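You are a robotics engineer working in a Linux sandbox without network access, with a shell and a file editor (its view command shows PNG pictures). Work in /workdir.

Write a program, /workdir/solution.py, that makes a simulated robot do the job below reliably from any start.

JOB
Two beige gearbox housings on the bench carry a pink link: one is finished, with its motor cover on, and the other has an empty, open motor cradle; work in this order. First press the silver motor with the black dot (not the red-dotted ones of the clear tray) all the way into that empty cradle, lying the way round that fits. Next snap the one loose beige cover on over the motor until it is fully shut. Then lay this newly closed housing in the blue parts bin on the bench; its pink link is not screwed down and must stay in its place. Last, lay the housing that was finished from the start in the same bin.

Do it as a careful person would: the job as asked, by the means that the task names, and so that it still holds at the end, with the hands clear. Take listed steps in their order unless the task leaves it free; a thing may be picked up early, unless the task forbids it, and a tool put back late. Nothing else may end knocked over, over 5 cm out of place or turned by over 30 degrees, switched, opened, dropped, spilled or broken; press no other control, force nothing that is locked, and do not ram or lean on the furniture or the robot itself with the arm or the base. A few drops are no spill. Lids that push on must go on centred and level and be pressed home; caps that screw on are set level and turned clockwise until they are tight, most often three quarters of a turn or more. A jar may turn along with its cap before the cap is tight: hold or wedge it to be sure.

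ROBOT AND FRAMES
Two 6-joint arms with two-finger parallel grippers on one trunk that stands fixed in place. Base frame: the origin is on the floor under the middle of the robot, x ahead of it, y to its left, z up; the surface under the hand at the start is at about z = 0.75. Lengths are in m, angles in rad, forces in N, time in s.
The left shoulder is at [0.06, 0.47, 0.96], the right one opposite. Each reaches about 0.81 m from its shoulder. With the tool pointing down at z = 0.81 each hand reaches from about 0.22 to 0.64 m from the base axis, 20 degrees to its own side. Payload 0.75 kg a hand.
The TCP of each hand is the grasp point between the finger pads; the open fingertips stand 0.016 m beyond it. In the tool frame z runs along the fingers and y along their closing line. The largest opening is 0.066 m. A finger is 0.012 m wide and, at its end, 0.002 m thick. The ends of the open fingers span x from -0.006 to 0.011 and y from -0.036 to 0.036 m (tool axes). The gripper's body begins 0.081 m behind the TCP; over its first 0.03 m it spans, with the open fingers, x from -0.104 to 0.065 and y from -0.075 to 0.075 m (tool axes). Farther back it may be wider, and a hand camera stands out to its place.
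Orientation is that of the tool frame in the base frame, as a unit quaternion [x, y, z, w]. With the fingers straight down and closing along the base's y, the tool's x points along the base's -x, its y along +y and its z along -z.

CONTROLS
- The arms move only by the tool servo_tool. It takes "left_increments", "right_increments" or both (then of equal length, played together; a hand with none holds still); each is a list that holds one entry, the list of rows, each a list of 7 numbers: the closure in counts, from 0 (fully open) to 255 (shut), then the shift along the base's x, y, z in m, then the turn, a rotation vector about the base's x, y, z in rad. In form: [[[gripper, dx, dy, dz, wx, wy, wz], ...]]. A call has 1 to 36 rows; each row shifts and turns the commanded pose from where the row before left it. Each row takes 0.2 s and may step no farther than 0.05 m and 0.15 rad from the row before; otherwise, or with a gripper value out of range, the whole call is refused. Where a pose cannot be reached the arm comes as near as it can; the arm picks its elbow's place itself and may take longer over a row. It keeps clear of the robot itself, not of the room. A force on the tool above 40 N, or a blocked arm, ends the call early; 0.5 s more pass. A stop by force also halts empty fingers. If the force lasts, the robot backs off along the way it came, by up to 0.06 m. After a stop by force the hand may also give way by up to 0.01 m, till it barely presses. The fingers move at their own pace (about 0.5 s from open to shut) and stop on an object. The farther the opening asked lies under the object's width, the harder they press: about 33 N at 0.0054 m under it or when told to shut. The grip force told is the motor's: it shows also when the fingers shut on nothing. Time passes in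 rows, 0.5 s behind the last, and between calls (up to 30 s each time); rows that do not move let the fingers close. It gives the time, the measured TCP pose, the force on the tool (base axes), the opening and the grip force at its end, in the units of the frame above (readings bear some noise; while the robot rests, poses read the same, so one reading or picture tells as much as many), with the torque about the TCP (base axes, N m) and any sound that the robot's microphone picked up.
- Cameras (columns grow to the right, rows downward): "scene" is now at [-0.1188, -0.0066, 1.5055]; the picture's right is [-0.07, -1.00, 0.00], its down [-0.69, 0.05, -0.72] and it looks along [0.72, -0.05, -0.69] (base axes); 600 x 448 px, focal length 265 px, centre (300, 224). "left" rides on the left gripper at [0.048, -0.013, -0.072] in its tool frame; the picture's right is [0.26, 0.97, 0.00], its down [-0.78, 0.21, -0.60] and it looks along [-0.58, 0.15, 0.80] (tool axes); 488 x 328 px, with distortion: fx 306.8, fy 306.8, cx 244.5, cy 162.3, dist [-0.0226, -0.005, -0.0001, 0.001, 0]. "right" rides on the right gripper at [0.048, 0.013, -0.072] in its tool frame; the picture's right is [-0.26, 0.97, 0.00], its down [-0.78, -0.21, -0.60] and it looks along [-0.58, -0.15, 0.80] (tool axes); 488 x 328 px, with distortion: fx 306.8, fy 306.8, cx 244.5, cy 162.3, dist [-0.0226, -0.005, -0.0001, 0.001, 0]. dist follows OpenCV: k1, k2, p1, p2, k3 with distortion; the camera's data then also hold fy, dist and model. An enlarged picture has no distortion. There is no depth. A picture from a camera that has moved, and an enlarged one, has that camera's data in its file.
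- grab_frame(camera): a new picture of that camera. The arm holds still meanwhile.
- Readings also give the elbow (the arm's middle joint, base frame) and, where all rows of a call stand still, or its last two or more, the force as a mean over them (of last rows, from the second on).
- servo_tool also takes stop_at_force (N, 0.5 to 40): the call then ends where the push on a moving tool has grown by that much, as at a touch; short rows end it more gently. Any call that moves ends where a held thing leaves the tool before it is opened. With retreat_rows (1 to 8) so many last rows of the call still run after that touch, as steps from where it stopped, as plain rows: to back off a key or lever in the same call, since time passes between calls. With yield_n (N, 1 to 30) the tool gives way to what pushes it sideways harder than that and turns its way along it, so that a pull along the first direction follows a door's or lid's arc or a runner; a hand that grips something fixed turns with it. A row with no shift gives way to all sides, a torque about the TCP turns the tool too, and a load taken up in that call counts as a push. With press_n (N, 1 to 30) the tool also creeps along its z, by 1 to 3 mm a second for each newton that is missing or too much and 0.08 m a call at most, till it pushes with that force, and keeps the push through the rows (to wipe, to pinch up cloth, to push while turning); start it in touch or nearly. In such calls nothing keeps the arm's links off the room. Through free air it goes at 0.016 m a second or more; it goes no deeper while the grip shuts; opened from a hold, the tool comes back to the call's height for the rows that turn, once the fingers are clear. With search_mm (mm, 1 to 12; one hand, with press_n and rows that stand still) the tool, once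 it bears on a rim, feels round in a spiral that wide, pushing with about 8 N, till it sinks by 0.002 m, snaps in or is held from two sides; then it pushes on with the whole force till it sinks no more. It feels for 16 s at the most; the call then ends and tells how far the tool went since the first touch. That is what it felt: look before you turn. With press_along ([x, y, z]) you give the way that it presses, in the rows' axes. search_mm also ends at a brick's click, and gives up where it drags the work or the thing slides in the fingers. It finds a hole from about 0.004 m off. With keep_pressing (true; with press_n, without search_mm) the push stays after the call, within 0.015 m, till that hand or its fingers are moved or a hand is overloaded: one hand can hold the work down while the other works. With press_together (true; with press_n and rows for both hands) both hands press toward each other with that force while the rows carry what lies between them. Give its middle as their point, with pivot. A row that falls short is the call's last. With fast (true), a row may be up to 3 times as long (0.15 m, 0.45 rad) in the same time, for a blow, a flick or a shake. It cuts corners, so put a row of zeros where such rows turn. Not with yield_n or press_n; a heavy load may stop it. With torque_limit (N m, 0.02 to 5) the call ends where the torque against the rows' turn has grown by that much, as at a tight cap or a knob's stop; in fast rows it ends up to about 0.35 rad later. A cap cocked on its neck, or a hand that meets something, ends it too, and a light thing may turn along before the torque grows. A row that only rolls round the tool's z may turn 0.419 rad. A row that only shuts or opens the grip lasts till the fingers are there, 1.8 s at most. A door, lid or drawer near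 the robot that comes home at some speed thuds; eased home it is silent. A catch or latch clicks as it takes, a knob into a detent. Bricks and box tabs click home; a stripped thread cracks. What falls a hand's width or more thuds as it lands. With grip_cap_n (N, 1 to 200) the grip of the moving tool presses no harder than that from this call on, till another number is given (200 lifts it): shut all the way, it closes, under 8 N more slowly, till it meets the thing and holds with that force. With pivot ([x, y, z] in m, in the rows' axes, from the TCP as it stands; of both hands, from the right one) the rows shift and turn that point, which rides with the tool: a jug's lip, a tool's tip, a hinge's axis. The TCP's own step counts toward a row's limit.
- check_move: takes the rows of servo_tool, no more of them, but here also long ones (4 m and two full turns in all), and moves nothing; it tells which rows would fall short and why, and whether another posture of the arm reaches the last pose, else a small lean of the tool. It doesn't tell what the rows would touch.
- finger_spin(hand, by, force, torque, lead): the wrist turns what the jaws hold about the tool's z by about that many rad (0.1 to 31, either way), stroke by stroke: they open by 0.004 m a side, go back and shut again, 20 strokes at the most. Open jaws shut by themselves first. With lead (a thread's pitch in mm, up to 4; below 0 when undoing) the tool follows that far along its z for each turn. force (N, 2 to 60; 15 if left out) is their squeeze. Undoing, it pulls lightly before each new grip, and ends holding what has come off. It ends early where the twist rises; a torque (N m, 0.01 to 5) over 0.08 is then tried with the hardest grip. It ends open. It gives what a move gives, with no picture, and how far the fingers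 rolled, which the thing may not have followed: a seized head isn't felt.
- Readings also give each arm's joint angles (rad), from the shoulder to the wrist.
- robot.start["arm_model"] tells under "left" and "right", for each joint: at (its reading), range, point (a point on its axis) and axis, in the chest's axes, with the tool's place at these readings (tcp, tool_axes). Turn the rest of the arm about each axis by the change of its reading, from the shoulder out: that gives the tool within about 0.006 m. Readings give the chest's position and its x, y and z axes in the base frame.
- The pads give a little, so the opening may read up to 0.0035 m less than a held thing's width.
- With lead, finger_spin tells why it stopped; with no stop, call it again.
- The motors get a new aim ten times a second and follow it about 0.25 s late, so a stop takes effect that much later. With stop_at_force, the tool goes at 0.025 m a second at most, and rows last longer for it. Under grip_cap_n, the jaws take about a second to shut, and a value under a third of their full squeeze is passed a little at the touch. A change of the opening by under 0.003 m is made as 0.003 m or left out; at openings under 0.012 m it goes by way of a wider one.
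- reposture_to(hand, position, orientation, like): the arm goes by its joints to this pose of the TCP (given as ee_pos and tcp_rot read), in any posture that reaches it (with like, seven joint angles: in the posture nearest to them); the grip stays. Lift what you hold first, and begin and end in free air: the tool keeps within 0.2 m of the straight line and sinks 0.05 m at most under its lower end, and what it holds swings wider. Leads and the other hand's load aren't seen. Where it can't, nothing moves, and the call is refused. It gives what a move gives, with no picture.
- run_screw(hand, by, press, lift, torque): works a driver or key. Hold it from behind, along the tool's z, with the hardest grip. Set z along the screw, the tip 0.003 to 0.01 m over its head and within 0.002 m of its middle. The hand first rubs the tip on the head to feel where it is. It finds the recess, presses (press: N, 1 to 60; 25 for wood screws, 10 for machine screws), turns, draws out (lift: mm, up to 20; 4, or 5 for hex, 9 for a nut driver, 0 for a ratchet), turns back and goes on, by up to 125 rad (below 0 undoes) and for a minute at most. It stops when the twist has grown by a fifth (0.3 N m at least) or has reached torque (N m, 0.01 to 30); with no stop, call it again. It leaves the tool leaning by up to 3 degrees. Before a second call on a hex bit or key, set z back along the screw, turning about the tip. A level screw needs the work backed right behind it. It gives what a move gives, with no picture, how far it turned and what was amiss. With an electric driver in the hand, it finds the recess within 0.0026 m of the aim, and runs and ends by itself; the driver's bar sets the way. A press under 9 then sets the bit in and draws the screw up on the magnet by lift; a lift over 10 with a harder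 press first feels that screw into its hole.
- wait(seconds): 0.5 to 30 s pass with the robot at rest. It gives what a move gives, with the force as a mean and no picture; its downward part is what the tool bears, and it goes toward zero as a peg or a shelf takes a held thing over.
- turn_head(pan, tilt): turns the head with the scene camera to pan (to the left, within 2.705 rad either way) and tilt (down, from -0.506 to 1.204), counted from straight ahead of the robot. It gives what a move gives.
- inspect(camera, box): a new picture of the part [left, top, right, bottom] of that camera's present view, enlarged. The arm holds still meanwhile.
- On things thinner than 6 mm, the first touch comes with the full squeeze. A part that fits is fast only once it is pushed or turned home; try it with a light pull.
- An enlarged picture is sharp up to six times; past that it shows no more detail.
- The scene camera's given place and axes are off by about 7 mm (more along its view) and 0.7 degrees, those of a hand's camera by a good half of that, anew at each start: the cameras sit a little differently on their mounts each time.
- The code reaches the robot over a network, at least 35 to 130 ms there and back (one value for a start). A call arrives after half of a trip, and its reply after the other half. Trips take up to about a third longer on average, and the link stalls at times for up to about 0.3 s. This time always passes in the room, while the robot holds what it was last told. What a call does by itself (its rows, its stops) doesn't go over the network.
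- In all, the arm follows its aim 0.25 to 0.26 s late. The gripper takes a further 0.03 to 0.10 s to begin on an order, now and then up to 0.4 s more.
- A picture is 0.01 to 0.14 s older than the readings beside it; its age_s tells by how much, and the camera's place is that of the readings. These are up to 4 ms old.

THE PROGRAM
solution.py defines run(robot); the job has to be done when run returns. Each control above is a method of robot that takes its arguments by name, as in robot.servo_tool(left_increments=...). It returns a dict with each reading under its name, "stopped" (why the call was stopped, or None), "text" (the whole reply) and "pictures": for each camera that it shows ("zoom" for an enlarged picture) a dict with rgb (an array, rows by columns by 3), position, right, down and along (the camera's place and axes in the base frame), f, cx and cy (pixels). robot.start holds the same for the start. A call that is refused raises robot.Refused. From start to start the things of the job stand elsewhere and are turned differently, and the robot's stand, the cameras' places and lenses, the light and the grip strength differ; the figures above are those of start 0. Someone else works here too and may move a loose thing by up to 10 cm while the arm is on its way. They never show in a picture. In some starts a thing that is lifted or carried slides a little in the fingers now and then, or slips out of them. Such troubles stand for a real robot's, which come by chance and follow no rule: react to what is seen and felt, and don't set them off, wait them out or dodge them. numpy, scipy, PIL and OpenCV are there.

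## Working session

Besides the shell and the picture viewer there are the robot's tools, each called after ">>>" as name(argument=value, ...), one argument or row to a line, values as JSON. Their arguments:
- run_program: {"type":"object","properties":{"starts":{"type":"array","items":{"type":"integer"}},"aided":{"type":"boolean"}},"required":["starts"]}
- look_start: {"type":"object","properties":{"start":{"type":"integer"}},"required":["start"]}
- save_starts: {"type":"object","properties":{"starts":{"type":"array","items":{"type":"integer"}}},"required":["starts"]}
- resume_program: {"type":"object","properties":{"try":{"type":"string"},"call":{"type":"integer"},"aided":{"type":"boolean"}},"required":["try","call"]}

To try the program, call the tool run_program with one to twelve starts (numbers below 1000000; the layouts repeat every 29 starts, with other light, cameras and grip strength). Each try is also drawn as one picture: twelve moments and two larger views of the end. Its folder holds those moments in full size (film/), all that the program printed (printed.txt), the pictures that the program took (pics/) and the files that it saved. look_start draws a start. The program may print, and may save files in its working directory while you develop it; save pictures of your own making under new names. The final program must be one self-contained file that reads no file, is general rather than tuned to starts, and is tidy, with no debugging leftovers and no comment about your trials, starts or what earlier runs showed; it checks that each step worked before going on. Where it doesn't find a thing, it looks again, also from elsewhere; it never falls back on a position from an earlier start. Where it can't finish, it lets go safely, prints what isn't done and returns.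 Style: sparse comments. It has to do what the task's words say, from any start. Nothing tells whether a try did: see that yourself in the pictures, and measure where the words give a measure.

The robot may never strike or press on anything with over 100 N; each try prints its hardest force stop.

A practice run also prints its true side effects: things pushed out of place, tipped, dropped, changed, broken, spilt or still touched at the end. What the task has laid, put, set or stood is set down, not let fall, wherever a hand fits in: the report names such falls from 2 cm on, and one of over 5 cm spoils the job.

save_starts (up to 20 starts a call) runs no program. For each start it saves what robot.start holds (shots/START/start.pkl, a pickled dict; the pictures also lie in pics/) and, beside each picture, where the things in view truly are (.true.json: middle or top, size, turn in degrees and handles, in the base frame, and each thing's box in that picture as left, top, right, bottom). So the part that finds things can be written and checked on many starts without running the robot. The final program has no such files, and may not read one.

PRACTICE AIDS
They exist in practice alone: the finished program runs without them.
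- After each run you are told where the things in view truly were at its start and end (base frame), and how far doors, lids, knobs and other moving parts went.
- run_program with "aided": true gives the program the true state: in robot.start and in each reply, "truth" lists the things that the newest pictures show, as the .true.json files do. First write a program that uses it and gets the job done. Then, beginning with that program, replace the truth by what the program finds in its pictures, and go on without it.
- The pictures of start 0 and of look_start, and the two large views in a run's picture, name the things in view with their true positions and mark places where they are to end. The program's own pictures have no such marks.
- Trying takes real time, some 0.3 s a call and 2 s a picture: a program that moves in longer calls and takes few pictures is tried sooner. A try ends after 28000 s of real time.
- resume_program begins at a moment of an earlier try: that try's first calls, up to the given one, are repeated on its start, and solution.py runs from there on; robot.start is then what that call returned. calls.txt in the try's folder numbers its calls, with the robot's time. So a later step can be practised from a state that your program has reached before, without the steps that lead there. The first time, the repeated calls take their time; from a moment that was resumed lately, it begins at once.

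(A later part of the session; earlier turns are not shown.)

View /workdir/v/sc1.png

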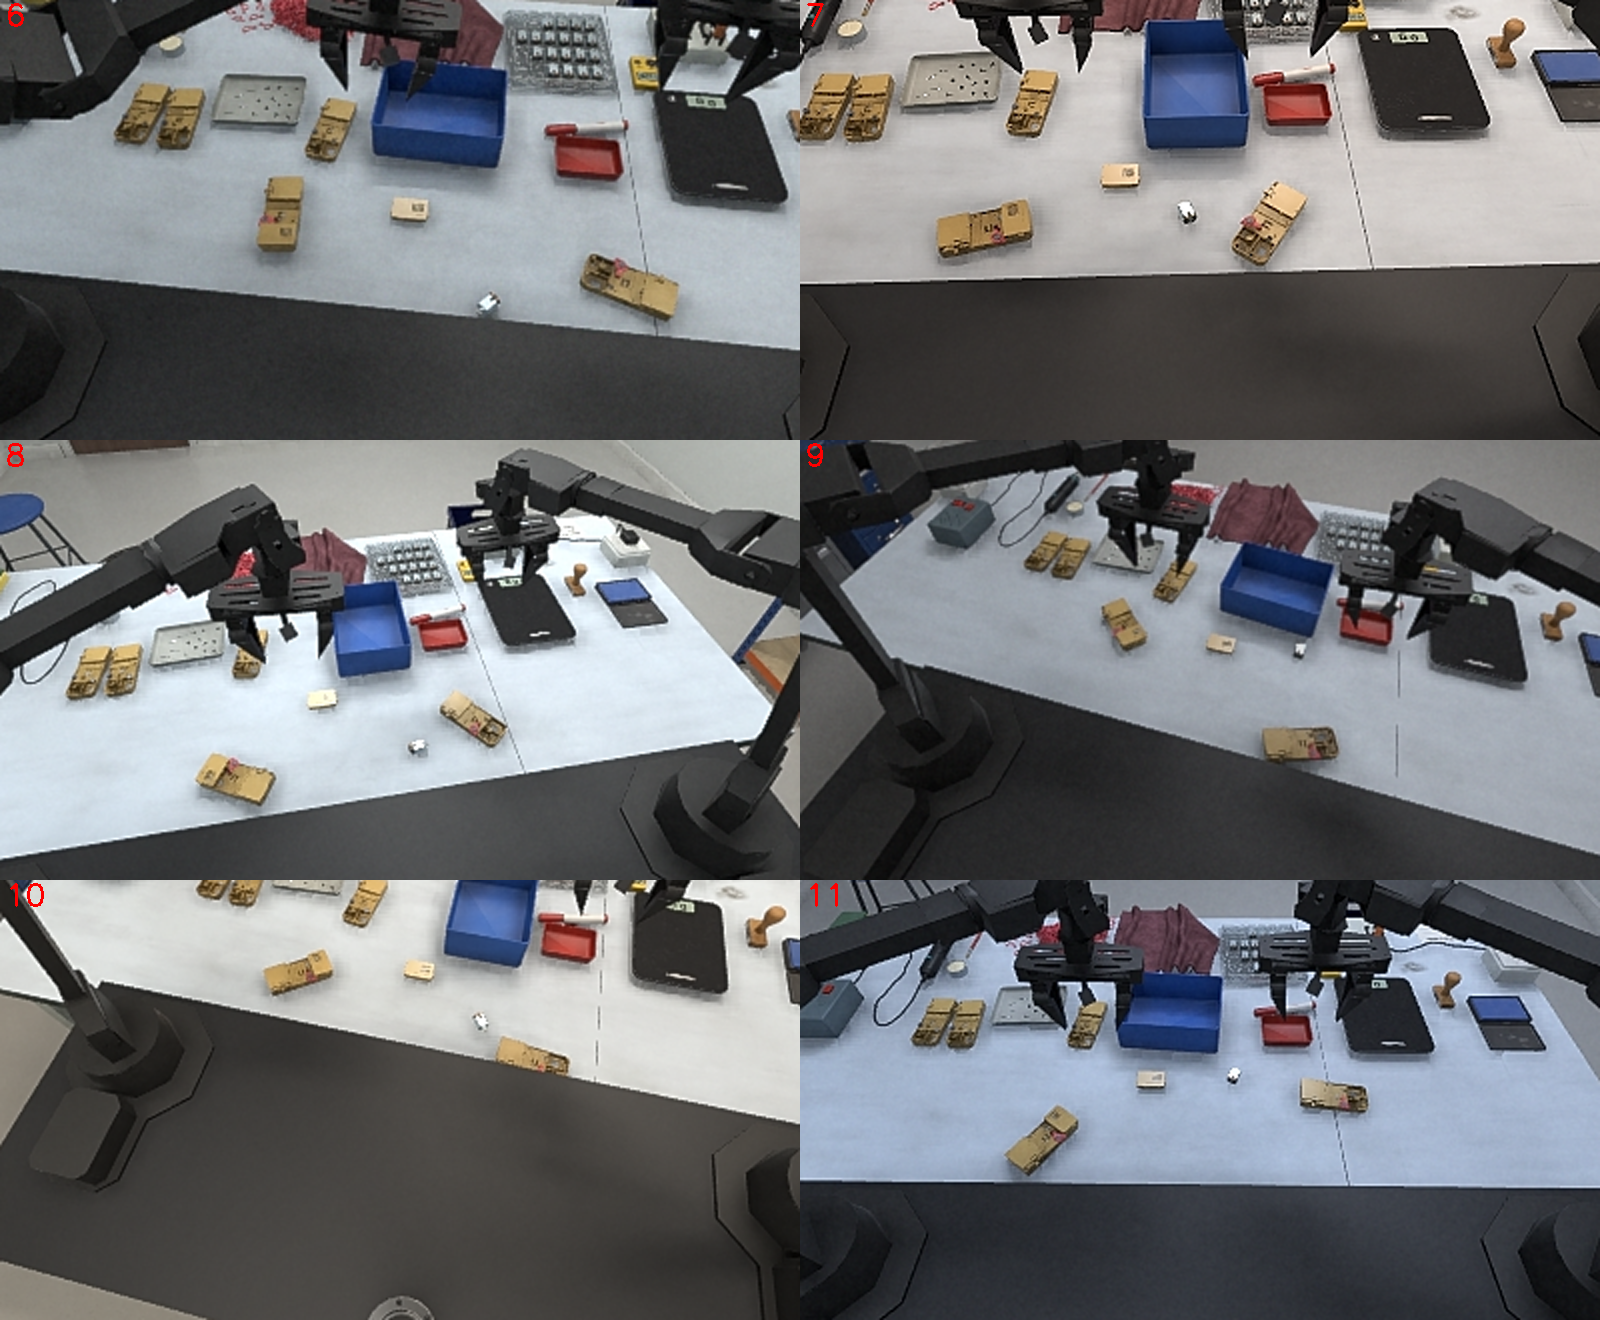

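```bash
cd /workdir; cat > solution.py <<'E'
import numpy as np, pickle, cv2
from scipy.spatial.transform import Rotation as Rot

def down(yaw):
    return Rot.from_euler('z',yaw).as_matrix()@np.diag([-1.,1,-1])

class A:
    def __init__(s,robot,h):
        s.r=robot; s.h=h; s.last=robot.start; s.g=0
    def pose(s):
        return np.array(s.last[s.h+'_ee_pos']),Rot.from_quat(s.last[s.h+'_tcp_rot']).as_matrix()
    def go(s,p,R,**k):
        p0,R0=s.pose()
        d=np.array(p)-p0; w=Rot.from_matrix(R@R0.T).as_rotvec()
        n=int(max(np.linalg.norm(d)/0.04,np.linalg.norm(w)/0.14))+1
        rows=[[s.g,*(d/n),*(w/n)] for i in range(n)]
        s.last=s.r.servo_tool(**{s.h+'_increments':[[list(map(float,r)) for r in rows]]},**k)
        p1,R1=s.pose()
        print('go',np.round(p,4),'err',np.round(p1-p,4),np.round(np.degrees(Rot.from_matrix(R1@R.T).as_rotvec()),2),s.last['stopped'],s.last['time'],list(s.last['pictures']))
        return s.last

def run(robot):
    T={}
    for t in robot.start['truth']:
        print(t)
    T={}
    tr=robot.start['truth']
    if isinstance(tr,dict): tr=tr['things']
    for t in tr:
        if t['name']=='motor cover' and t['centre'][2]>0.76: continue
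        if 'centre' in t: T[t['name']]=t
    log=[]
    for n in ('housing with a loose link','closed motor housing','black-dotted motor','motor cover'):
        b=T[n]['box']; c=((b[0]+b[2])/2,(b[1]+b[3])/2)
        r=robot.inspect(camera='scene',box=[int(c[0]-40),int(c[1]-30),int(c[0]+40),int(c[1]+30)])
        print(r['text']); log.append(r)
    R=A(robot,'right'); L=A(robot,'left')
    cam=np.array([0.048,0.013,-0.072]); al=np.array([-0.58,-0.15,0.80])
    for n,a in (('housing with a loose link',R),('black-dotted motor',R),('closed motor housing',L),('motor cover',L)):
        c=np.array(T[n]['centre'])
        sg=1 if a is R else -1
        if n=='closed motor housing': R.go([0.33,-0.25,1.0],down(0))
        for tilt,dist in ((0,0.2),(0.6,0.16),(0.6,0.125)):
            Rm=Rot.from_euler('y',tilt).as_matrix()@down(0)
            p=c-Rm@(al*[1,sg,1])*dist-Rm@(cam*[1,sg,1])
            r=a.go(p,Rm); log.append(r)
            r=robot.inspect(camera=a.h,box=[0,0,488,328]); log.append(r)
            r=robot.inspect(camera=a.h,box=[144,82,344,242]); log.append(r)
        a.go(p+[0,0,0.1],down(0))
    print(r['text'])
    pickle.dump(log,open('log.pkl','wb'))
E
```

```text
(no output)
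```

>>> run_program(
  starts=[0],
  aided=true,
)

```text
start 0: the program crashed; ended at 0 s after 0 calls; force stops 0; side effects: none; picture: runs/003_start0/film.png
truly, at the start (base frame, m): black-dotted motor middle [0.434, -0.024, 0.757], turned -151.0 degrees; motor cradle of the housing with a loose link top [0.306, -0.169, 0.752], turned 120.0 degrees; housing with a loose link middle [0.33, -0.137, 0.761], turned 120.0 degrees; pin bin top [0.619, 0.084, 0.754], turned -8.0 degrees; closed motor housing middle [0.34, 0.121, 0.761], turned 122.0 degrees; motor cover middle [0.306, 0.096, 0.767], turned 122.0 degrees; motor cover middle [0.47, 0.1, 0.756], turned 90.0 degrees; bare housing middle [0.611, 0.246, 0.761], turned 81.0 degrees; pin bin middle [0.619, 0.084, 0.787], turned -8.0 degrees; reject dish middle [0.59, -0.165, 0.762], turned 90.0 degrees; screw tray middle [0.665, 0.375, 0.758], turned 93.0 degrees; marker pen middle [0.66, -0.17, 0.759], turned 102.0 degrees
truly, at the end (base frame, m): black-dotted motor middle [0.434, -0.024, 0.757], turned -151.0 degrees; motor cradle of the housing with a loose link top [0.306, -0.169, 0.752], turned 120.0 degrees; housing with a loose link middle [0.33, -0.137, 0.761], turned 120.0 degrees; pin bin top [0.619, 0.084, 0.754], turned -8.0 degrees; closed motor housing middle [0.34, 0.121, 0.761], turned 122.0 degrees; motor cover middle [0.306, 0.096, 0.767], turned 122.0 degrees; motor cover middle [0.47, 0.1, 0.756], turned 90.0 degrees; bare housing middle [0.611, 0.246, 0.761], turned 81.0 degrees; pin bin middle [0.619, 0.084, 0.787], turned -8.0 degrees; reject dish middle [0.59, -0.165, 0.762], turned 90.0 degrees; screw tray middle [0.665, 0.375, 0.758], turned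 93.0 degrees; marker pen middle [0.66, -0.17, 0.759], turned 102.0 degrees
{'name': 'black-dotted motor', 'centre': [0.434, -0.024, 0.757], 'size': [0.02, 0.037, 0.015], 'yaw': -151.0, 'tilt': 0, 'foot_top_z': [0.75, 0.765]}
{'name': 'motor cradle of the housing with a loose link', 'top': [0.306, -0.169, 0.752], 'size': [0.02, 0.038], 'yaw': 120.0}
{'name': 'housing with a loose link', 'centre': [0.33, -0.137, 0.761], 'size': [0.057, 0.12, 0.022], 'yaw': 120.0, 'tilt': 0, 'foot_top_z': [0.75, 0.772]}
{'name': 'pin bin', 'top': [0.619, 0.084, 0.754], 'size': [0.13, 0.18], 'yaw': -8.0}
{'name': 'closed motor housing', 'centre': [0.34, 0.121, 0.761], 'size': [0.057, 0.12, 0.022], 'yaw': 122.0, 'tilt': 0, 'foot_top_z': [0.75, 0.772]}
{'name': 'motor cover', 'centre': [0.306, 0.096, 0.767], 'size': [0.056, 0.037, 0.012], 'yaw': 122.0, 'tilt': 0, 'foot_top_z': [0.76, 0.773]}
{'name': 'motor cover', 'centre': [0.47, 0.1, 0.756], 'size': [0.056, 0.037, 0.012], 'yaw': 90.0, 'tilt': 0, 'foot_top_z': [0.75, 0.762]}
{'name': 'bare housing', 'centre': [0.611, 0.246, 0.761], 'size': [0.057, 0.12, 0.022], 'yaw': 81.0, 'tilt': 0, 'foot_top_z': [0.75, 0.772]}
{'name': 'pin bin', 'centre': [0.619, 0.084, 0.787], 'size': [0.15, 0.2, 0.075], 'yaw': -8.0, 'tilt': 0, 'foot_top_z': [0.75, 0.825]}
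{'name': 'reject dish', 'centre': [0.59, -0.165, 0.762], 'size': [0.1, 0.07, 0.025], 'yaw': 90.0, 'tilt': 0, 'foot_top_z': [0.75, 0.775]}
{'name': 'screw tray', 'centre': [0.665, 0.375, 0.758], 'size': [0.15, 0.11, 0.016], 'yaw': 93.0, 'tilt': 0, 'foot_top_z': [0.75, 0.766]}
{'name': 'marker pen', 'centre': [0.66, -0.17, 0.759], 'size': [0.135, 0.02, 0.018], 'yaw': 102.0, 'tilt': 0, 'foot_top_z': [0.75, 0.768]}
Traceback (most recent call last):
  File "solution.py", line 34, in run
    b=T[n]['box']; c=((b[0]+b[2])/2,(b[1]+b[3])/2)
      ~~~~^^^^^^^
KeyError: 'box'
```

```bash
cd /workdir; python3 - <<'E'
s=open('solution.py').read()
s=s.replace("""b=T[n]['box']; c=((b[0]+b[2])/2,(b[1]+b[3])/2)""","""P=robot.start['pictures']['scene']; d=np.array(T[n]['centre'])-P['position']; c=(P['cx']+P['f']*d@P['right']/(d@P['along']),P['cy']+P['f']*d@P['down']/(d@P['along']))""")
s=s.replace("""    for t in robot.start['truth']:
        print(t)
""","")
open('solution.py','w').write(s)
E
```

```text
(no output)
```

>>> run_program(
  starts=[0],
  aided=true,
)

```text
start 0: the program ran to its end; ended at 25 s after 45 calls; force stops 1, the hardest at 40 N; side effects: none; picture: runs/004_start0/film.png
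truly, at the start (base frame, m): black-dotted motor middle [0.434, -0.024, 0.757], turned -151.0 degrees; motor cradle of the housing with a loose link top [0.306, -0.169, 0.752], turned 120.0 degrees; housing with a loose link middle [0.33, -0.137, 0.761], turned 120.0 degrees; pin bin top [0.619, 0.084, 0.754], turned -8.0 degrees; closed motor housing middle [0.34, 0.121, 0.761], turned 122.0 degrees; motor cover middle [0.306, 0.096, 0.767], turned 122.0 degrees; motor cover middle [0.47, 0.1, 0.756], turned 90.0 degrees; bare housing middle [0.611, 0.246, 0.761], turned 81.0 degrees; pin bin middle [0.619, 0.084, 0.787], turned -8.0 degrees; reject dish middle [0.59, -0.165, 0.762], turned 90.0 degrees; screw tray middle [0.665, 0.375, 0.758], turned 93.0 degrees; marker pen middle [0.66, -0.17, 0.759], turned 102.0 degrees
truly, at the end (base frame, m): black-dotted motor middle [0.434, -0.024, 0.757], turned -151.0 degrees; motor cradle of the housing with a loose link top [0.306, -0.169, 0.752], turned 120.0 degrees; housing with a loose link middle [0.33, -0.137, 0.761], turned 120.0 degrees; pin bin top [0.619, 0.084, 0.754], turned -8.0 degrees; closed motor housing middle [0.34, 0.121, 0.761], turned 122.0 degrees; motor cover middle [0.47, 0.1, 0.756], turned 90.0 degrees; pin bin middle [0.619, 0.084, 0.787], turned -8.0 degrees; motor cover middle [0.306, 0.096, 0.767], turned 122.0 degrees; bare housing middle [0.611, 0.246, 0.761], turned 81.0 degrees; reject dish middle [0.59, -0.165, 0.762], turned 90.0 degrees; marker pen middle [0.66, -0.17, 0.759], turned 102.0 degrees; screw tray middle [0.665, 0.375, 0.758], turned 93.0 degrees; toy motor middle [0.775, -0.119, 0.772], turned 92.0 degrees; toy motor middle [0.775, -0.144, 0.772], turned 91.0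 degrees; toy motor middle [0.817, -0.093, 0.772], turned 90.0 degrees; toy motor middle [0.776, -0.169, 0.772], turned 92.0 degrees
truly, parts that move: parts scale tare button slides from 0 (shut) to 2 (open) mm: -0 at the start, -0 to -0 on the way, -0 at the end
7.47 times; it has an f, cx and cy of its own
7.47 times; it has an f, cx and cy of its own
7.47 times; it has an f, cx and cy of its own
7.47 times; it has an f, cx and cy of its own
go [ 0.262 -0.12   0.849] err [-0.0007  0.0003  0.009 ] [ 0.57 -0.34 -0.11] None 1.8 []
go [ 0.3246 -0.126   0.8325] err [-0.0029 -0.0041 -0.0055] [-0.4  -0.55 -0.12] None 3.5 []
go [ 0.3256 -0.1312  0.7979] err [-0.0006 -0.001   0.0005] [-0.33  0.79  0.1 ] None 4.4 []
go [ 0.3256 -0.1312  0.8979] err [ 0.0033  0.002  -0.0138] [-0.57  1.38  0.46] None 6.0 []
go [ 0.366 -0.007  0.845] err [-0.002  -0.0038  0.01  ] [ 0.57 -1.26  0.23] None 7.4 []
go [ 0.4286 -0.013   0.8285] err [-0.0341  0.0066  0.0187] [  0.8  -19.79  -0.13] None 8.8 []
go [ 0.4296 -0.0183  0.7939] err [-0.0329  0.0109  0.0554] [  1.25 -19.56  -0.63] None 10.0 []
go [ 0.4296 -0.0183  0.8939] err [-0.0026 -0.003  -0.0282] [-1.72  2.06 -0.11] None 11.1 []
go [ 0.33 -0.25  1.  ] err [0.0058 0.0051 0.0139] [ 0.69 -0.57  0.  ] None 13.2 []
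go [0.272 0.104 0.849] err [ 0.0011 -0.0001  0.0083] [-0.69 -0.57  0.  ] None 15.0 []
go [0.3346 0.11   0.8325] err [-0.0034  0.0033 -0.005 ] [ 0.62 -0.3   0.05] None 16.6 []
go [0.3356 0.1152 0.7979] err [-0.0016 -0.0011 -0.0015] [ 0.4   0.64 -0.24] None 17.7 []
go [0.3356 0.1152 0.8979] err [ 0.0041  0.0013 -0.0125] [ 0.69  1.49 -0.34] None 19.4 []
go [0.402 0.083 0.844] err [-0.0048 -0.0015  0.0121] [-1.15 -1.26  0.  ] None 20.5 []
go [0.4646 0.089  0.8275] err [-0.0169 -0.0038  0.0183] [ -1.1  -12.     0.34] None 22.1 []
go [0.4656 0.0942 0.7929] err [-0.0149 -0.0103  0.0669] [ -2.11 -12.93   0.17] stopped in row 2 (left hand): the force on the tool passed its limit at 40 N (the readings are from after the stop); the commanded pose is now the measured one 23.2 []
go [0.4656 0.0942 0.8929] err [ 0.0006 -0.0001 -0.013 ] [ 0.69  1.15 -0.34] None 24.5 []
2.04 times; it has an f, cx and cy of its own
```

```bash
cd /workdir; ls runs/004_start0 runs/004_start0/pics runs/004_start0/film; cat runs/004_start0/calls.txt | cut -c1-200; python3 -c "
import pickle
L=pickle.load(open('runs/004_start0/log.pkl','rb'))
for i in (0,4,5,16,19): print(L[i]['text']); print({k:v for k,v in L[i].items() if k not in('text','pictures','truth')}); print({k:{a:(b if a!='rgb' else b.shape) for a,b in v.items()} for k,v in L[i]['pictures'].items()})
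"
```

```text
runs/004_start0:
calls.txt
film
film.png
log.pkl
pics
printed.txt
solution.py

runs/004_start0/film:
00_0s.png
01_0s.png
02_6s.png
03_6s.png
04_11s.png
05_11s.png
06_17s.png
07_17s.png
08_22s.png
09_22s.png
10_25s.png
11_25s.png

runs/004_start0/pics:
000_left.json
000_left.png
000_right.json
000_right.png
000_scene.json
000_scene.png
001_zoom.json
001_zoom.png
002_zoom.json
002_zoom.png
003_zoom.json
003_zoom.png
004_zoom.json
004_zoom.png
006_zoom.json
006_zoom.png
007_zoom.json
007_zoom.png
009_zoom.json
009_zoom.png
010_zoom.json
010_zoom.png
012_zoom.json
012_zoom.png
013_zoom.json
013_zoom.png
017_zoom.json
017_zoom.png
018_zoom.json
018_zoom.png
020_zoom.json
020_zoom.png
021_zoom.json
021_zoom.png
023_zoom.json
023_zoom.png
024_zoom.json
024_zoom.png
029_zoom.json
029_zoom.png
030_zoom.json
030_zoom.png
033_zoom.json
033_zoom.png
034_zoom.json
034_zoom.png
036_zoom.json
036_zoom.png
037_zoom.json
037_zoom.png
040_zoom.json
040_zoom.png
041_zoom.json
041_zoom.png
044_zoom.json
044_zoom.png
045_zoom.json
045_zoom.png
047_zoom.json
047_zoom.png
048_zoom.json
048_zoom.png
1 0.1 s inspect
2 0.1 s inspect
3 0.2 s inspect
4 0.3 s inspect
5 1.8 s servo_tool
6 1.9 s inspect
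7 1.9 s inspect
8 3.5 s servo_tool
9 3.5 s inspect
10 3.6 s inspect
11 4.4 s servo_tool
12 4.4 s inspect
13 4.5 s inspect
14 6.0 s servo_tool
15 7.4 s servo_tool
16 7.4 s inspect
17 7.5 s inspect
18 8.8 s servo_tool
19 8.9 s inspect
20 9.0 s inspect
21 10.0 s servo_tool
22 10.1 s inspect
23 10.1 s inspect
24 11.1 s servo_tool
25 13.2 s servo_tool
26 15.0 s servo_tool
27 15.0 s inspect
28 15.1 s inspect
29 16.6 s servo_tool
30 16.7 s inspect
31 16.8 s inspect
32 17.7 s servo_tool
33 17.8 s inspect
34 17.8 s inspect
35 19.4 s servo_tool
36 20.5 s servo_tool
37 20.6 s inspect
38 20.6 s inspect
39 22.1 s servo_tool
40 22.2 s inspect
41 22.2 s inspect
42 23.2 s servo_tool
43 23.3 s inspect
44 23.3 s inspect
45 24.5 s servo_tool
7.47 times; it has an f, cx and cy of its own
{'stopped': None, '7.47 times; it has an f, cx and cy of its own': ''}
{'zoom': {'position': array([-0.1188, -0.0066,  1.5055]), 'right': array([-0.075 , -0.9972,  0.    ]), 'down': array([-0.6872,  0.0517, -0.7246]), 'along': array([ 0.7226, -0.0544, -0.6891]), 'f': 1979.3, 'cx': 76.0, 'cy': -298.7, 'age_s': 0.121, 'rgb': (448, 600, 3)}}
time: 1.8
left_ee_pos: [0.378, 0.1783, 1.0028]
left_tcp_rot: [0.0, 1.0, 0.003, -0.004]
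left_force: [-0.7, 0.3, -1.0]
left_ft_torque: [0.2, 0.03, 0.02]
left_width: 0.0661
left_grip_force: 0.1
left_joint angles: [0.74, 0.264, 0.0, 1.414, 0.002, 1.477, 0.74]
left_elbow: [0.16, 0.3789, 1.2341]
right_ee_pos: [0.2613, -0.1197, 0.858]
right_tcp_rot: [0.001, 1.0, 0.005, 0.003]
right_force: [2.1, 2.1, 7.0]
right_ft_torque: [-0.2, 0.23, -0.03]
right_width: 0.0661
right_grip_force: 0.1
right_joint angles: [1.049, 0.326, 0.0, 1.836, 0.0, 0.969, 1.051]
right_elbow: [0.136, -0.338, 1.225]
right joints allow a turn about the tool's z of: [1.92, -4.014]
chest position: [0.0001, -0.0001, 0.9602]
chest axes: [[1.0, 0.0, 0.0], [0.0, 1.0, 0.0], [0.0, 0.0, 1.0]]
head pan, tilt: [-0.075, 0.761]
{'stopped': None, 'time': 1.8, 'left_ee_pos': [0.378, 0.1783, 1.0028], 'left_tcp_rot': [0.0, 1.0, 0.003, -0.004], 'left_force': [-0.7, 0.3, -1.0], 'left_ft_torque': [0.2, 0.03, 0.02], 'left_width': 0.0661, 'left_grip_force': 0.1, 'left_joint angles': [0.74, 0.264, 0.0, 1.414, 0.002, 1.477, 0.74], 'left_elbow': [0.16, 0.3789, 1.2341], 'right_ee_pos': [0.2613, -0.1197, 0.858], 'right_tcp_rot': [0.001, 1.0, 0.005, 0.003], 'right_force': [2.1, 2.1, 7.0], 'right_ft_torque': [-0.2, 0.23, -0.03], 'right_width': 0.0661, 'right_grip_force': 0.1, 'right_joint angles': [1.049, 0.326, 0.0, 1.836, 0.0, 0.969, 1.051], 'right_elbow': [0.136, -0.338, 1.225], "right joints allow a turn about the tool's z of": [1.92, -4.014], 'chest position': [0.0001, -0.0001, 0.9602], 'chest axes': [[1.0, 0.0, 0.0], [0.0, 1.0, 0.0], [0.0, 0.0, 1.0]], 'head pan, tilt': [-0.075, 0.761]}
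{}
0.97 times; it has an f, cx and cy of its own
{'stopped': None, '0.97 times; it has an f, cx and cy of its own': ''}
{'zoom': {'position': array([ 0.2132, -0.1063,  0.9291]), 'right': array([0.2577, 0.9661, 0.0121]), 'down': array([ 0.7719, -0.2133,  0.5989]), 'along': array([ 0.5812, -0.145 , -0.8007]), 'f': 297.5, 'cx': 245.2, 'cy': 161.9, 'age_s': 0.108, 'rgb': (327, 488, 3)}}
time: 8.8
left_ee_pos: [0.3782, 0.1782, 1.0027]
left_tcp_rot: [0.0, 1.0, 0.002, -0.004]
left_force: [8.1, -7.9, 5.5]
left_ft_torque: [0.35, 0.24, 0.03]
left_width: 0.0661
left_grip_force: 0.0
left_joint angles: [0.74, 0.264, 0.0, 1.414, 0.003, 1.475, 0.74]
left_elbow: [0.16, 0.3789, 1.2341]
right_ee_pos: [0.3945, -0.0064, 0.8472]
right_tcp_rot: [-0.001, 0.992, 0.007, -0.127]
right_force: [-7.2, -9.1, 4.5]
right_ft_torque: [0.14, -0.3, -0.06]
right_width: 0.0661
right_grip_force: 0.0
right_joint angles: [0.874, 1.22, 0.0, 0.239, 0.211, 1.831, 0.913]
right_elbow: [0.254, -0.238, 1.007]
right hand out of reach, approached as far as the arm can: row 3 (row 3: joint 2 at its end (1 is at the shoulder); short by 0.011 m and 0.087 rad)
right joints allow a turn about the tool's z of: [2.094, -3.84]
chest position: [0.0001, -0.0001, 0.9602]
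chest axes: [[1.0, 0.0, 0.0], [0.0, 1.0, 0.0], [0.0, 0.0, 1.0]]
head pan, tilt: [-0.075, 0.761]
{'stopped': None, 'time': 8.8, 'left_ee_pos': [0.3782, 0.1782, 1.0027], 'left_tcp_rot': [0.0, 1.0, 0.002, -0.004], 'left_force': [8.1, -7.9, 5.5], 'left_ft_torque': [0.35, 0.24, 0.03], 'left_width': 0.0661, 'left_grip_force': 0.0, 'left_joint angles': [0.74, 0.264, 0.0, 1.414, 0.003, 1.475, 0.74], 'left_elbow': [0.16, 0.3789, 1.2341], 'right_ee_pos': [0.3945, -0.0064, 0.8472], 'right_tcp_rot': [-0.001, 0.992, 0.007, -0.127], 'right_force': [-7.2, -9.1, 4.5], 'right_ft_torque': [0.14, -0.3, -0.06], 'right_width': 0.0661, 'right_grip_force': 0.0, 'right_joint angles': [0.874, 1.22, 0.0, 0.239, 0.211, 1.831, 0.913], 'right_elbow': [0.254, -0.238, 1.007], 'right hand out of reach, approached as far as the arm can': 'row 3 (row 3: joint 2 at its end (1 is at the shoulder); short by 0.011 m and 0.087 rad)', "right joints allow a turn about the tool's z of": [2.094, -3.84], 'chest position': [0.0001, -0.0001, 0.9602], 'chest axes': [[1.0, 0.0, 0.0], [0.0, 1.0, 0.0], [0.0, 0.0, 1.0]], 'head pan, tilt': [-0.075, 0.761]}
{}
time: 10.0
left_ee_pos: [0.3781, 0.1784, 1.0024]
left_tcp_rot: [0.0, 1.0, 0.002, -0.004]
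left_force: [6.6, -6.2, 5.0]
left_ft_torque: [0.31, 0.25, 0.03]
left_width: 0.0661
left_grip_force: 0.1
left_joint angles: [0.74, 0.264, 0.0, 1.415, 0.003, 1.475, 0.74]
left_elbow: [0.16, 0.3789, 1.2341]
right_ee_pos: [0.3967, -0.0074, 0.8493]
right_tcp_rot: [0.002, 0.992, 0.012, -0.129]
right_force: [-0.8, -0.4, 6.5]
right_ft_torque: [-0.26, 0.09, 0.04]
right_width: 0.0661
right_grip_force: 0.0
right_joint angles: [0.867, 1.199, 0.0, 0.276, 0.218, 1.813, 0.908]
right_elbow: [0.2551, -0.24, 1.014]
right hand out of reach, approached as far as the arm can: row 1 (row 1: joint 2 at its end (1 is at the shoulder); short by 0.019 m and 0.105 rad)
right joints allow a turn about the tool's z of: [2.094, -3.84]
chest position: [0.0001, -0.0001, 0.9602]
chest axes: [[1.0, 0.0, 0.0], [0.0, 1.0, 0.0], [0.0, 0.0, 1.0]]
head pan, tilt: [-0.075, 0.761]
{'stopped': None, 'time': 10.0, 'left_ee_pos': [0.3781, 0.1784, 1.0024], 'left_tcp_rot': [0.0, 1.0, 0.002, -0.004], 'left_force': [6.6, -6.2, 5.0], 'left_ft_torque': [0.31, 0.25, 0.03], 'left_width': 0.0661, 'left_grip_force': 0.1, 'left_joint angles': [0.74, 0.264, 0.0, 1.415, 0.003, 1.475, 0.74], 'left_elbow': [0.16, 0.3789, 1.2341], 'right_ee_pos': [0.3967, -0.0074, 0.8493], 'right_tcp_rot': [0.002, 0.992, 0.012, -0.129], 'right_force': [-0.8, -0.4, 6.5], 'right_ft_torque': [-0.26, 0.09, 0.04], 'right_width': 0.0661, 'right_grip_force': 0.0, 'right_joint angles': [0.867, 1.199, 0.0, 0.276, 0.218, 1.813, 0.908], 'right_elbow': [0.2551, -0.24, 1.014], 'right hand out of reach, approached as far as the arm can': 'row 1 (row 1: joint 2 at its end (1 is at the shoulder); short by 0.019 m and 0.105 rad)', "right joints allow a turn about the tool's z of": [2.094, -3.84], 'chest position': [0.0001, -0.0001, 0.9602], 'chest axes': [[1.0, 0.0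, 0.0], [0.0, 1.0, 0.0], [0.0, 0.0, 1.0]], 'head pan, tilt': [-0.075, 0.761]}
{}
```

View /workdir/runs/004_start0/film.png

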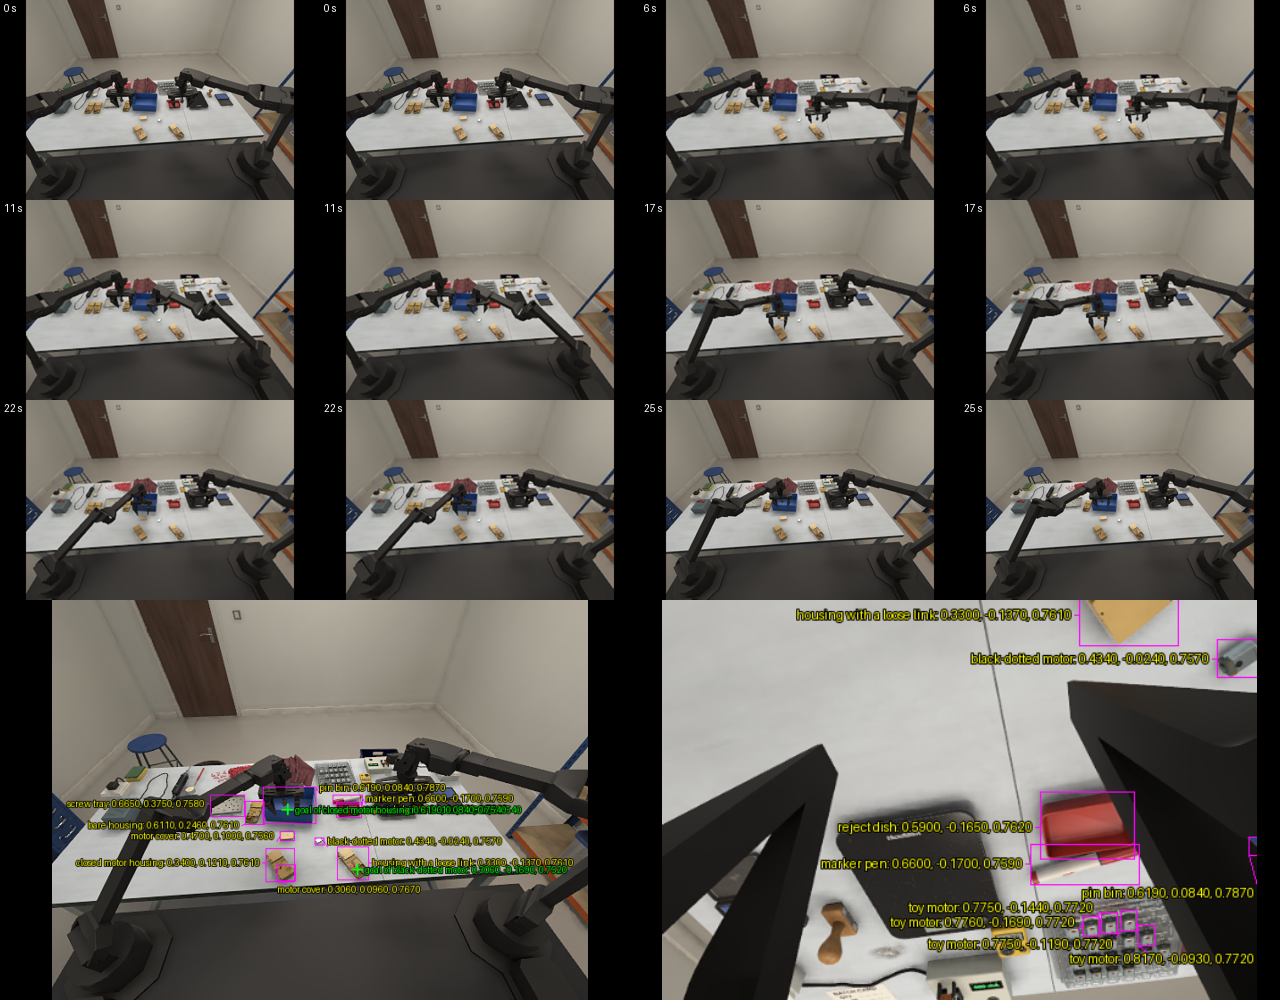

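```bash
cd /workdir; cat > mont.py <<'E'
import sys,cv2,numpy as np
def mont(files,out,cols=3,scale=1):
    ims=[cv2.imread(f) if isinstance(f,str) else f for f in files]
    ims=[cv2.resize(i,None,fx=scale,fy=scale,interpolation=cv2.INTER_CUBIC if scale>1 else cv2.INTER_AREA) for i in ims]
    h=max(i.shape[0] for i in ims); w=max(i.shape[1] for i in ims)
    rows=(len(ims)+cols-1)//cols
    M=np.zeros((rows*h,cols*w,3),np.uint8)
    for k,i in enumerate(ims):
        y,x=k//cols*h,k%cols*w
        M[y:y+i.shape[0],x:x+i.shape[1]]=i
        if isinstance(files[k],str): cv2.putText(M,files[k].split('/')[-1][:-4],(x+3,y+14),0,0.5,(0,0,255),1)
    cv2.imwrite(out,M)
if __name__=='__main__':
    mont(sys.argv[4:],sys.argv[1],int(sys.argv[2]),float(sys.argv[3]))
E
P=runs/004_start0/pics; python3 mont.py v/a.png 2 1 $P/00[1-4]_zoom.png;  python3 mont.py v/b.png 2 1.6 $P/0{06,07,09,10,12,13}_zoom.png
```

```text
(no output)
```

View /workdir/v/a.png

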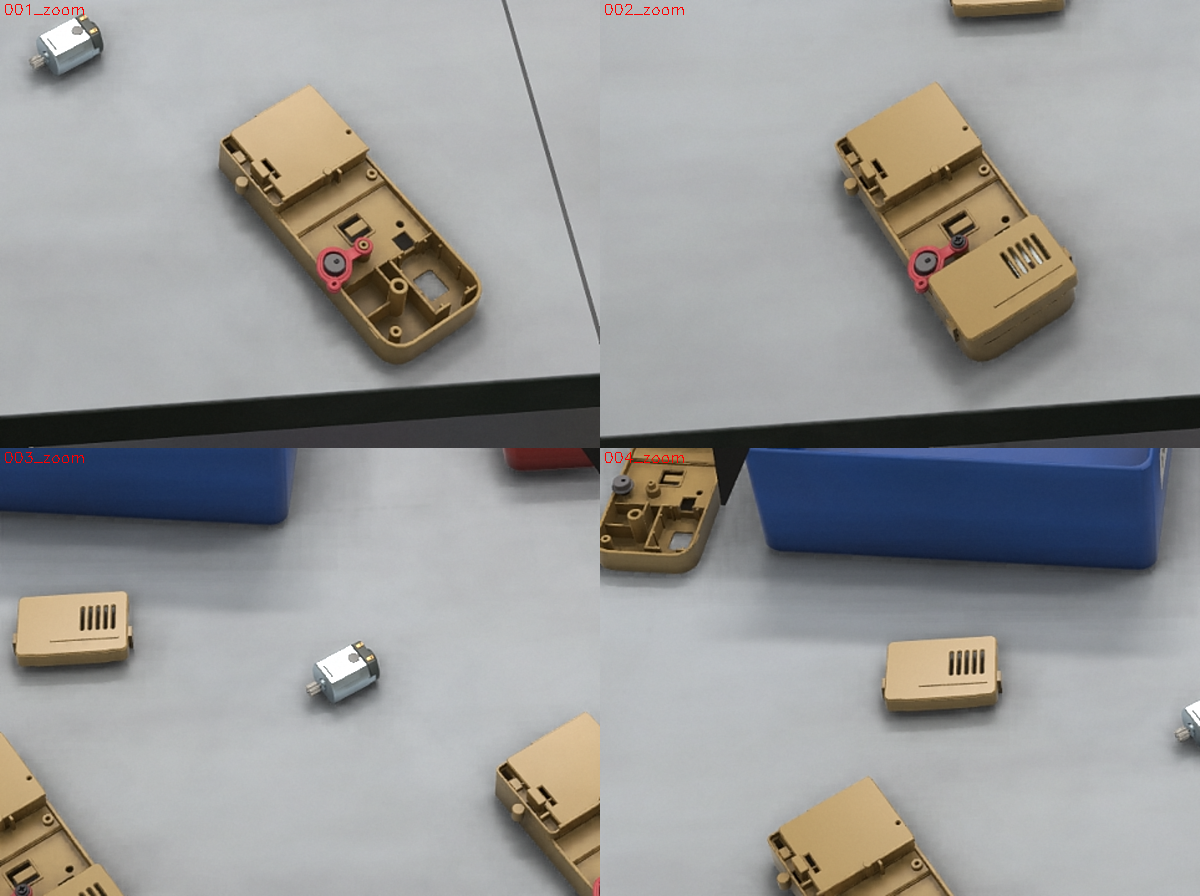

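View /workdir/v/b.png

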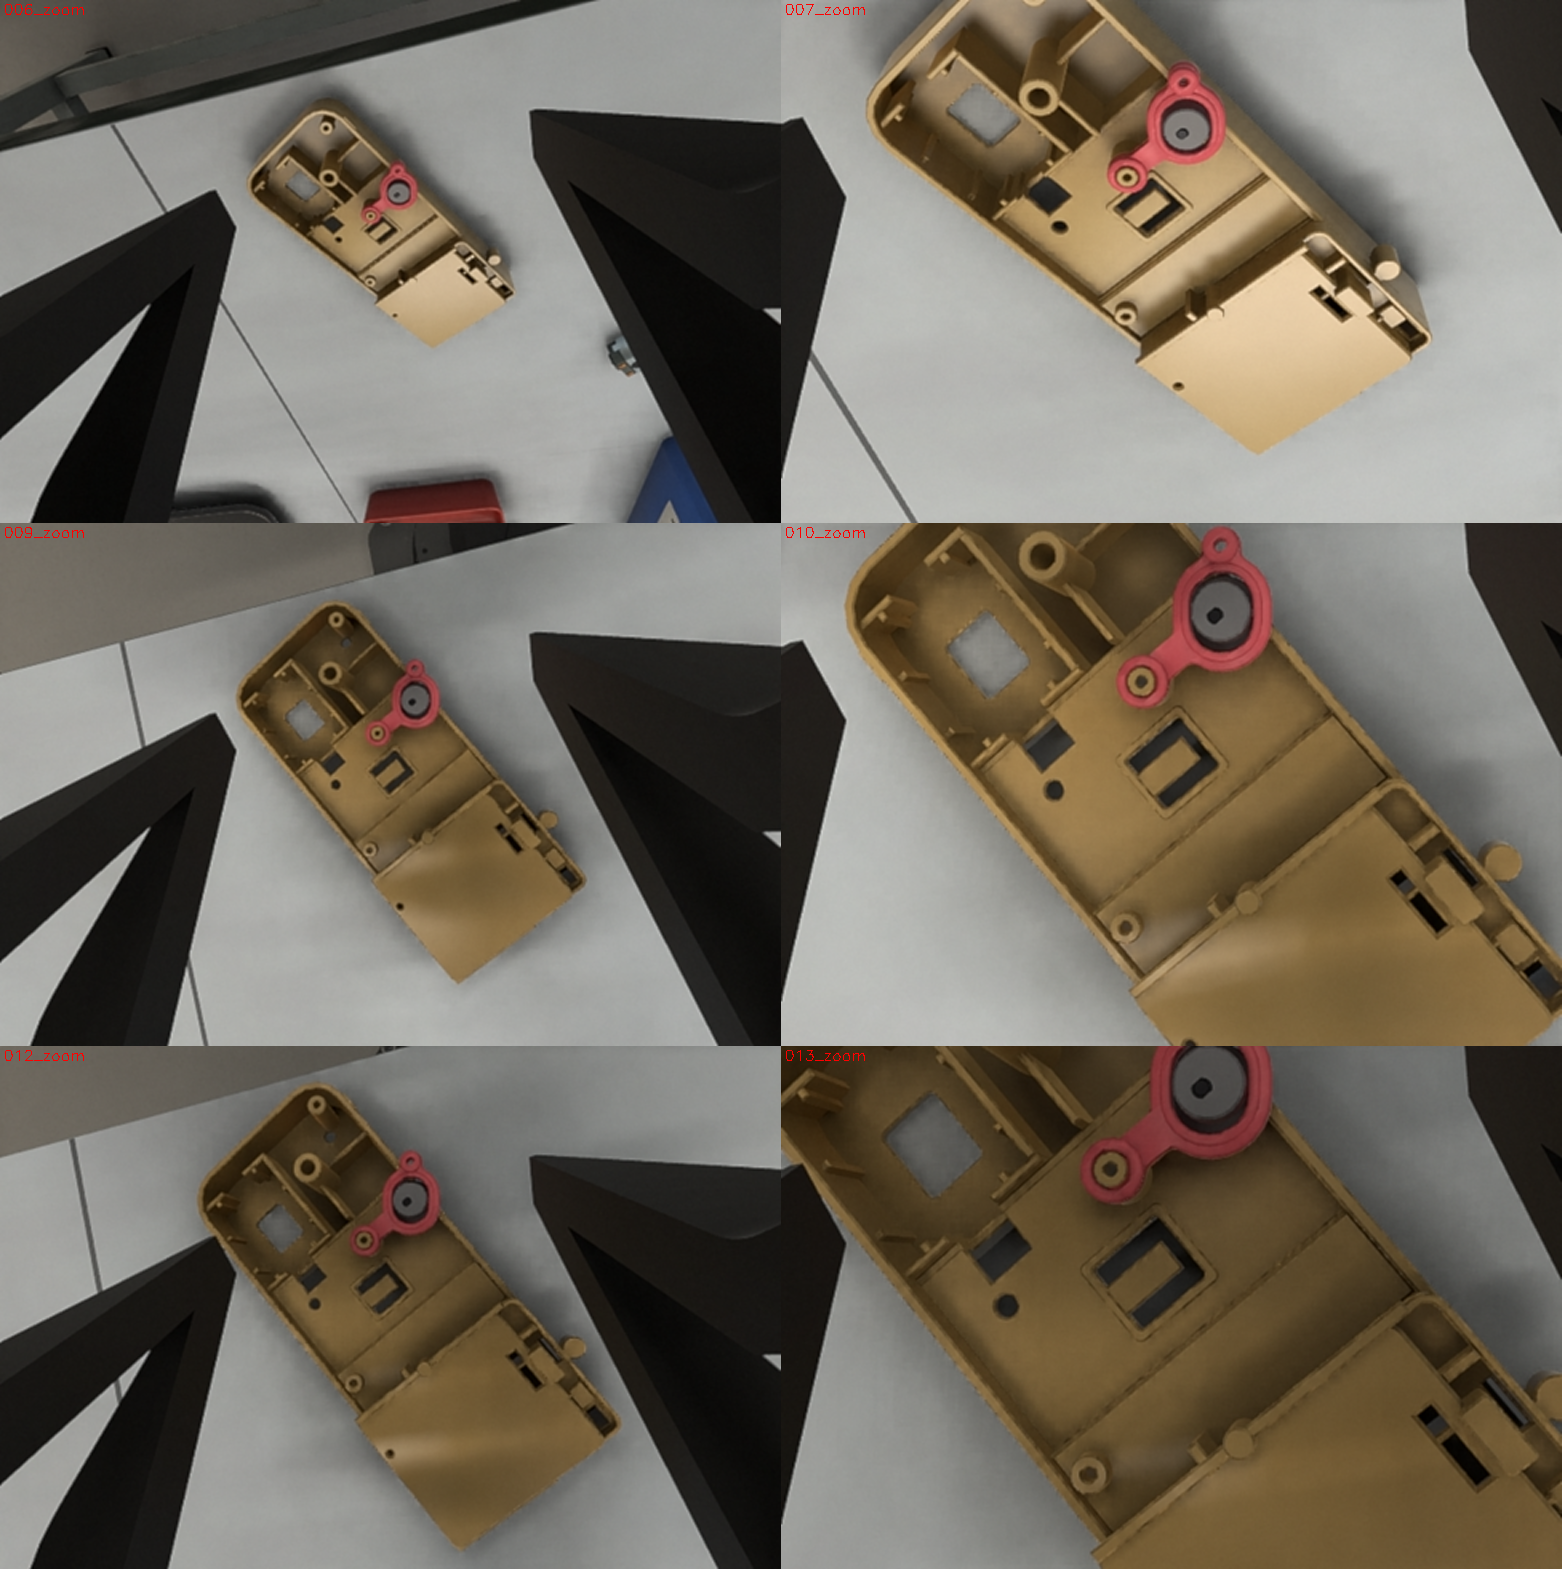

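```bash
cd /workdir; P=runs/004_start0/pics; python3 mont.py v/a.png 2 1.6 $P/0{17,18,20,21,29,30}_zoom.png;  python3 mont.py v/b.png 2 1.6 $P/0{33,34,36,37,40,41}_zoom.png; python3 mont.py v/c.png 2 1.6 $P/0{44,45,47,48}_zoom.png
```

```text
(no output)
```

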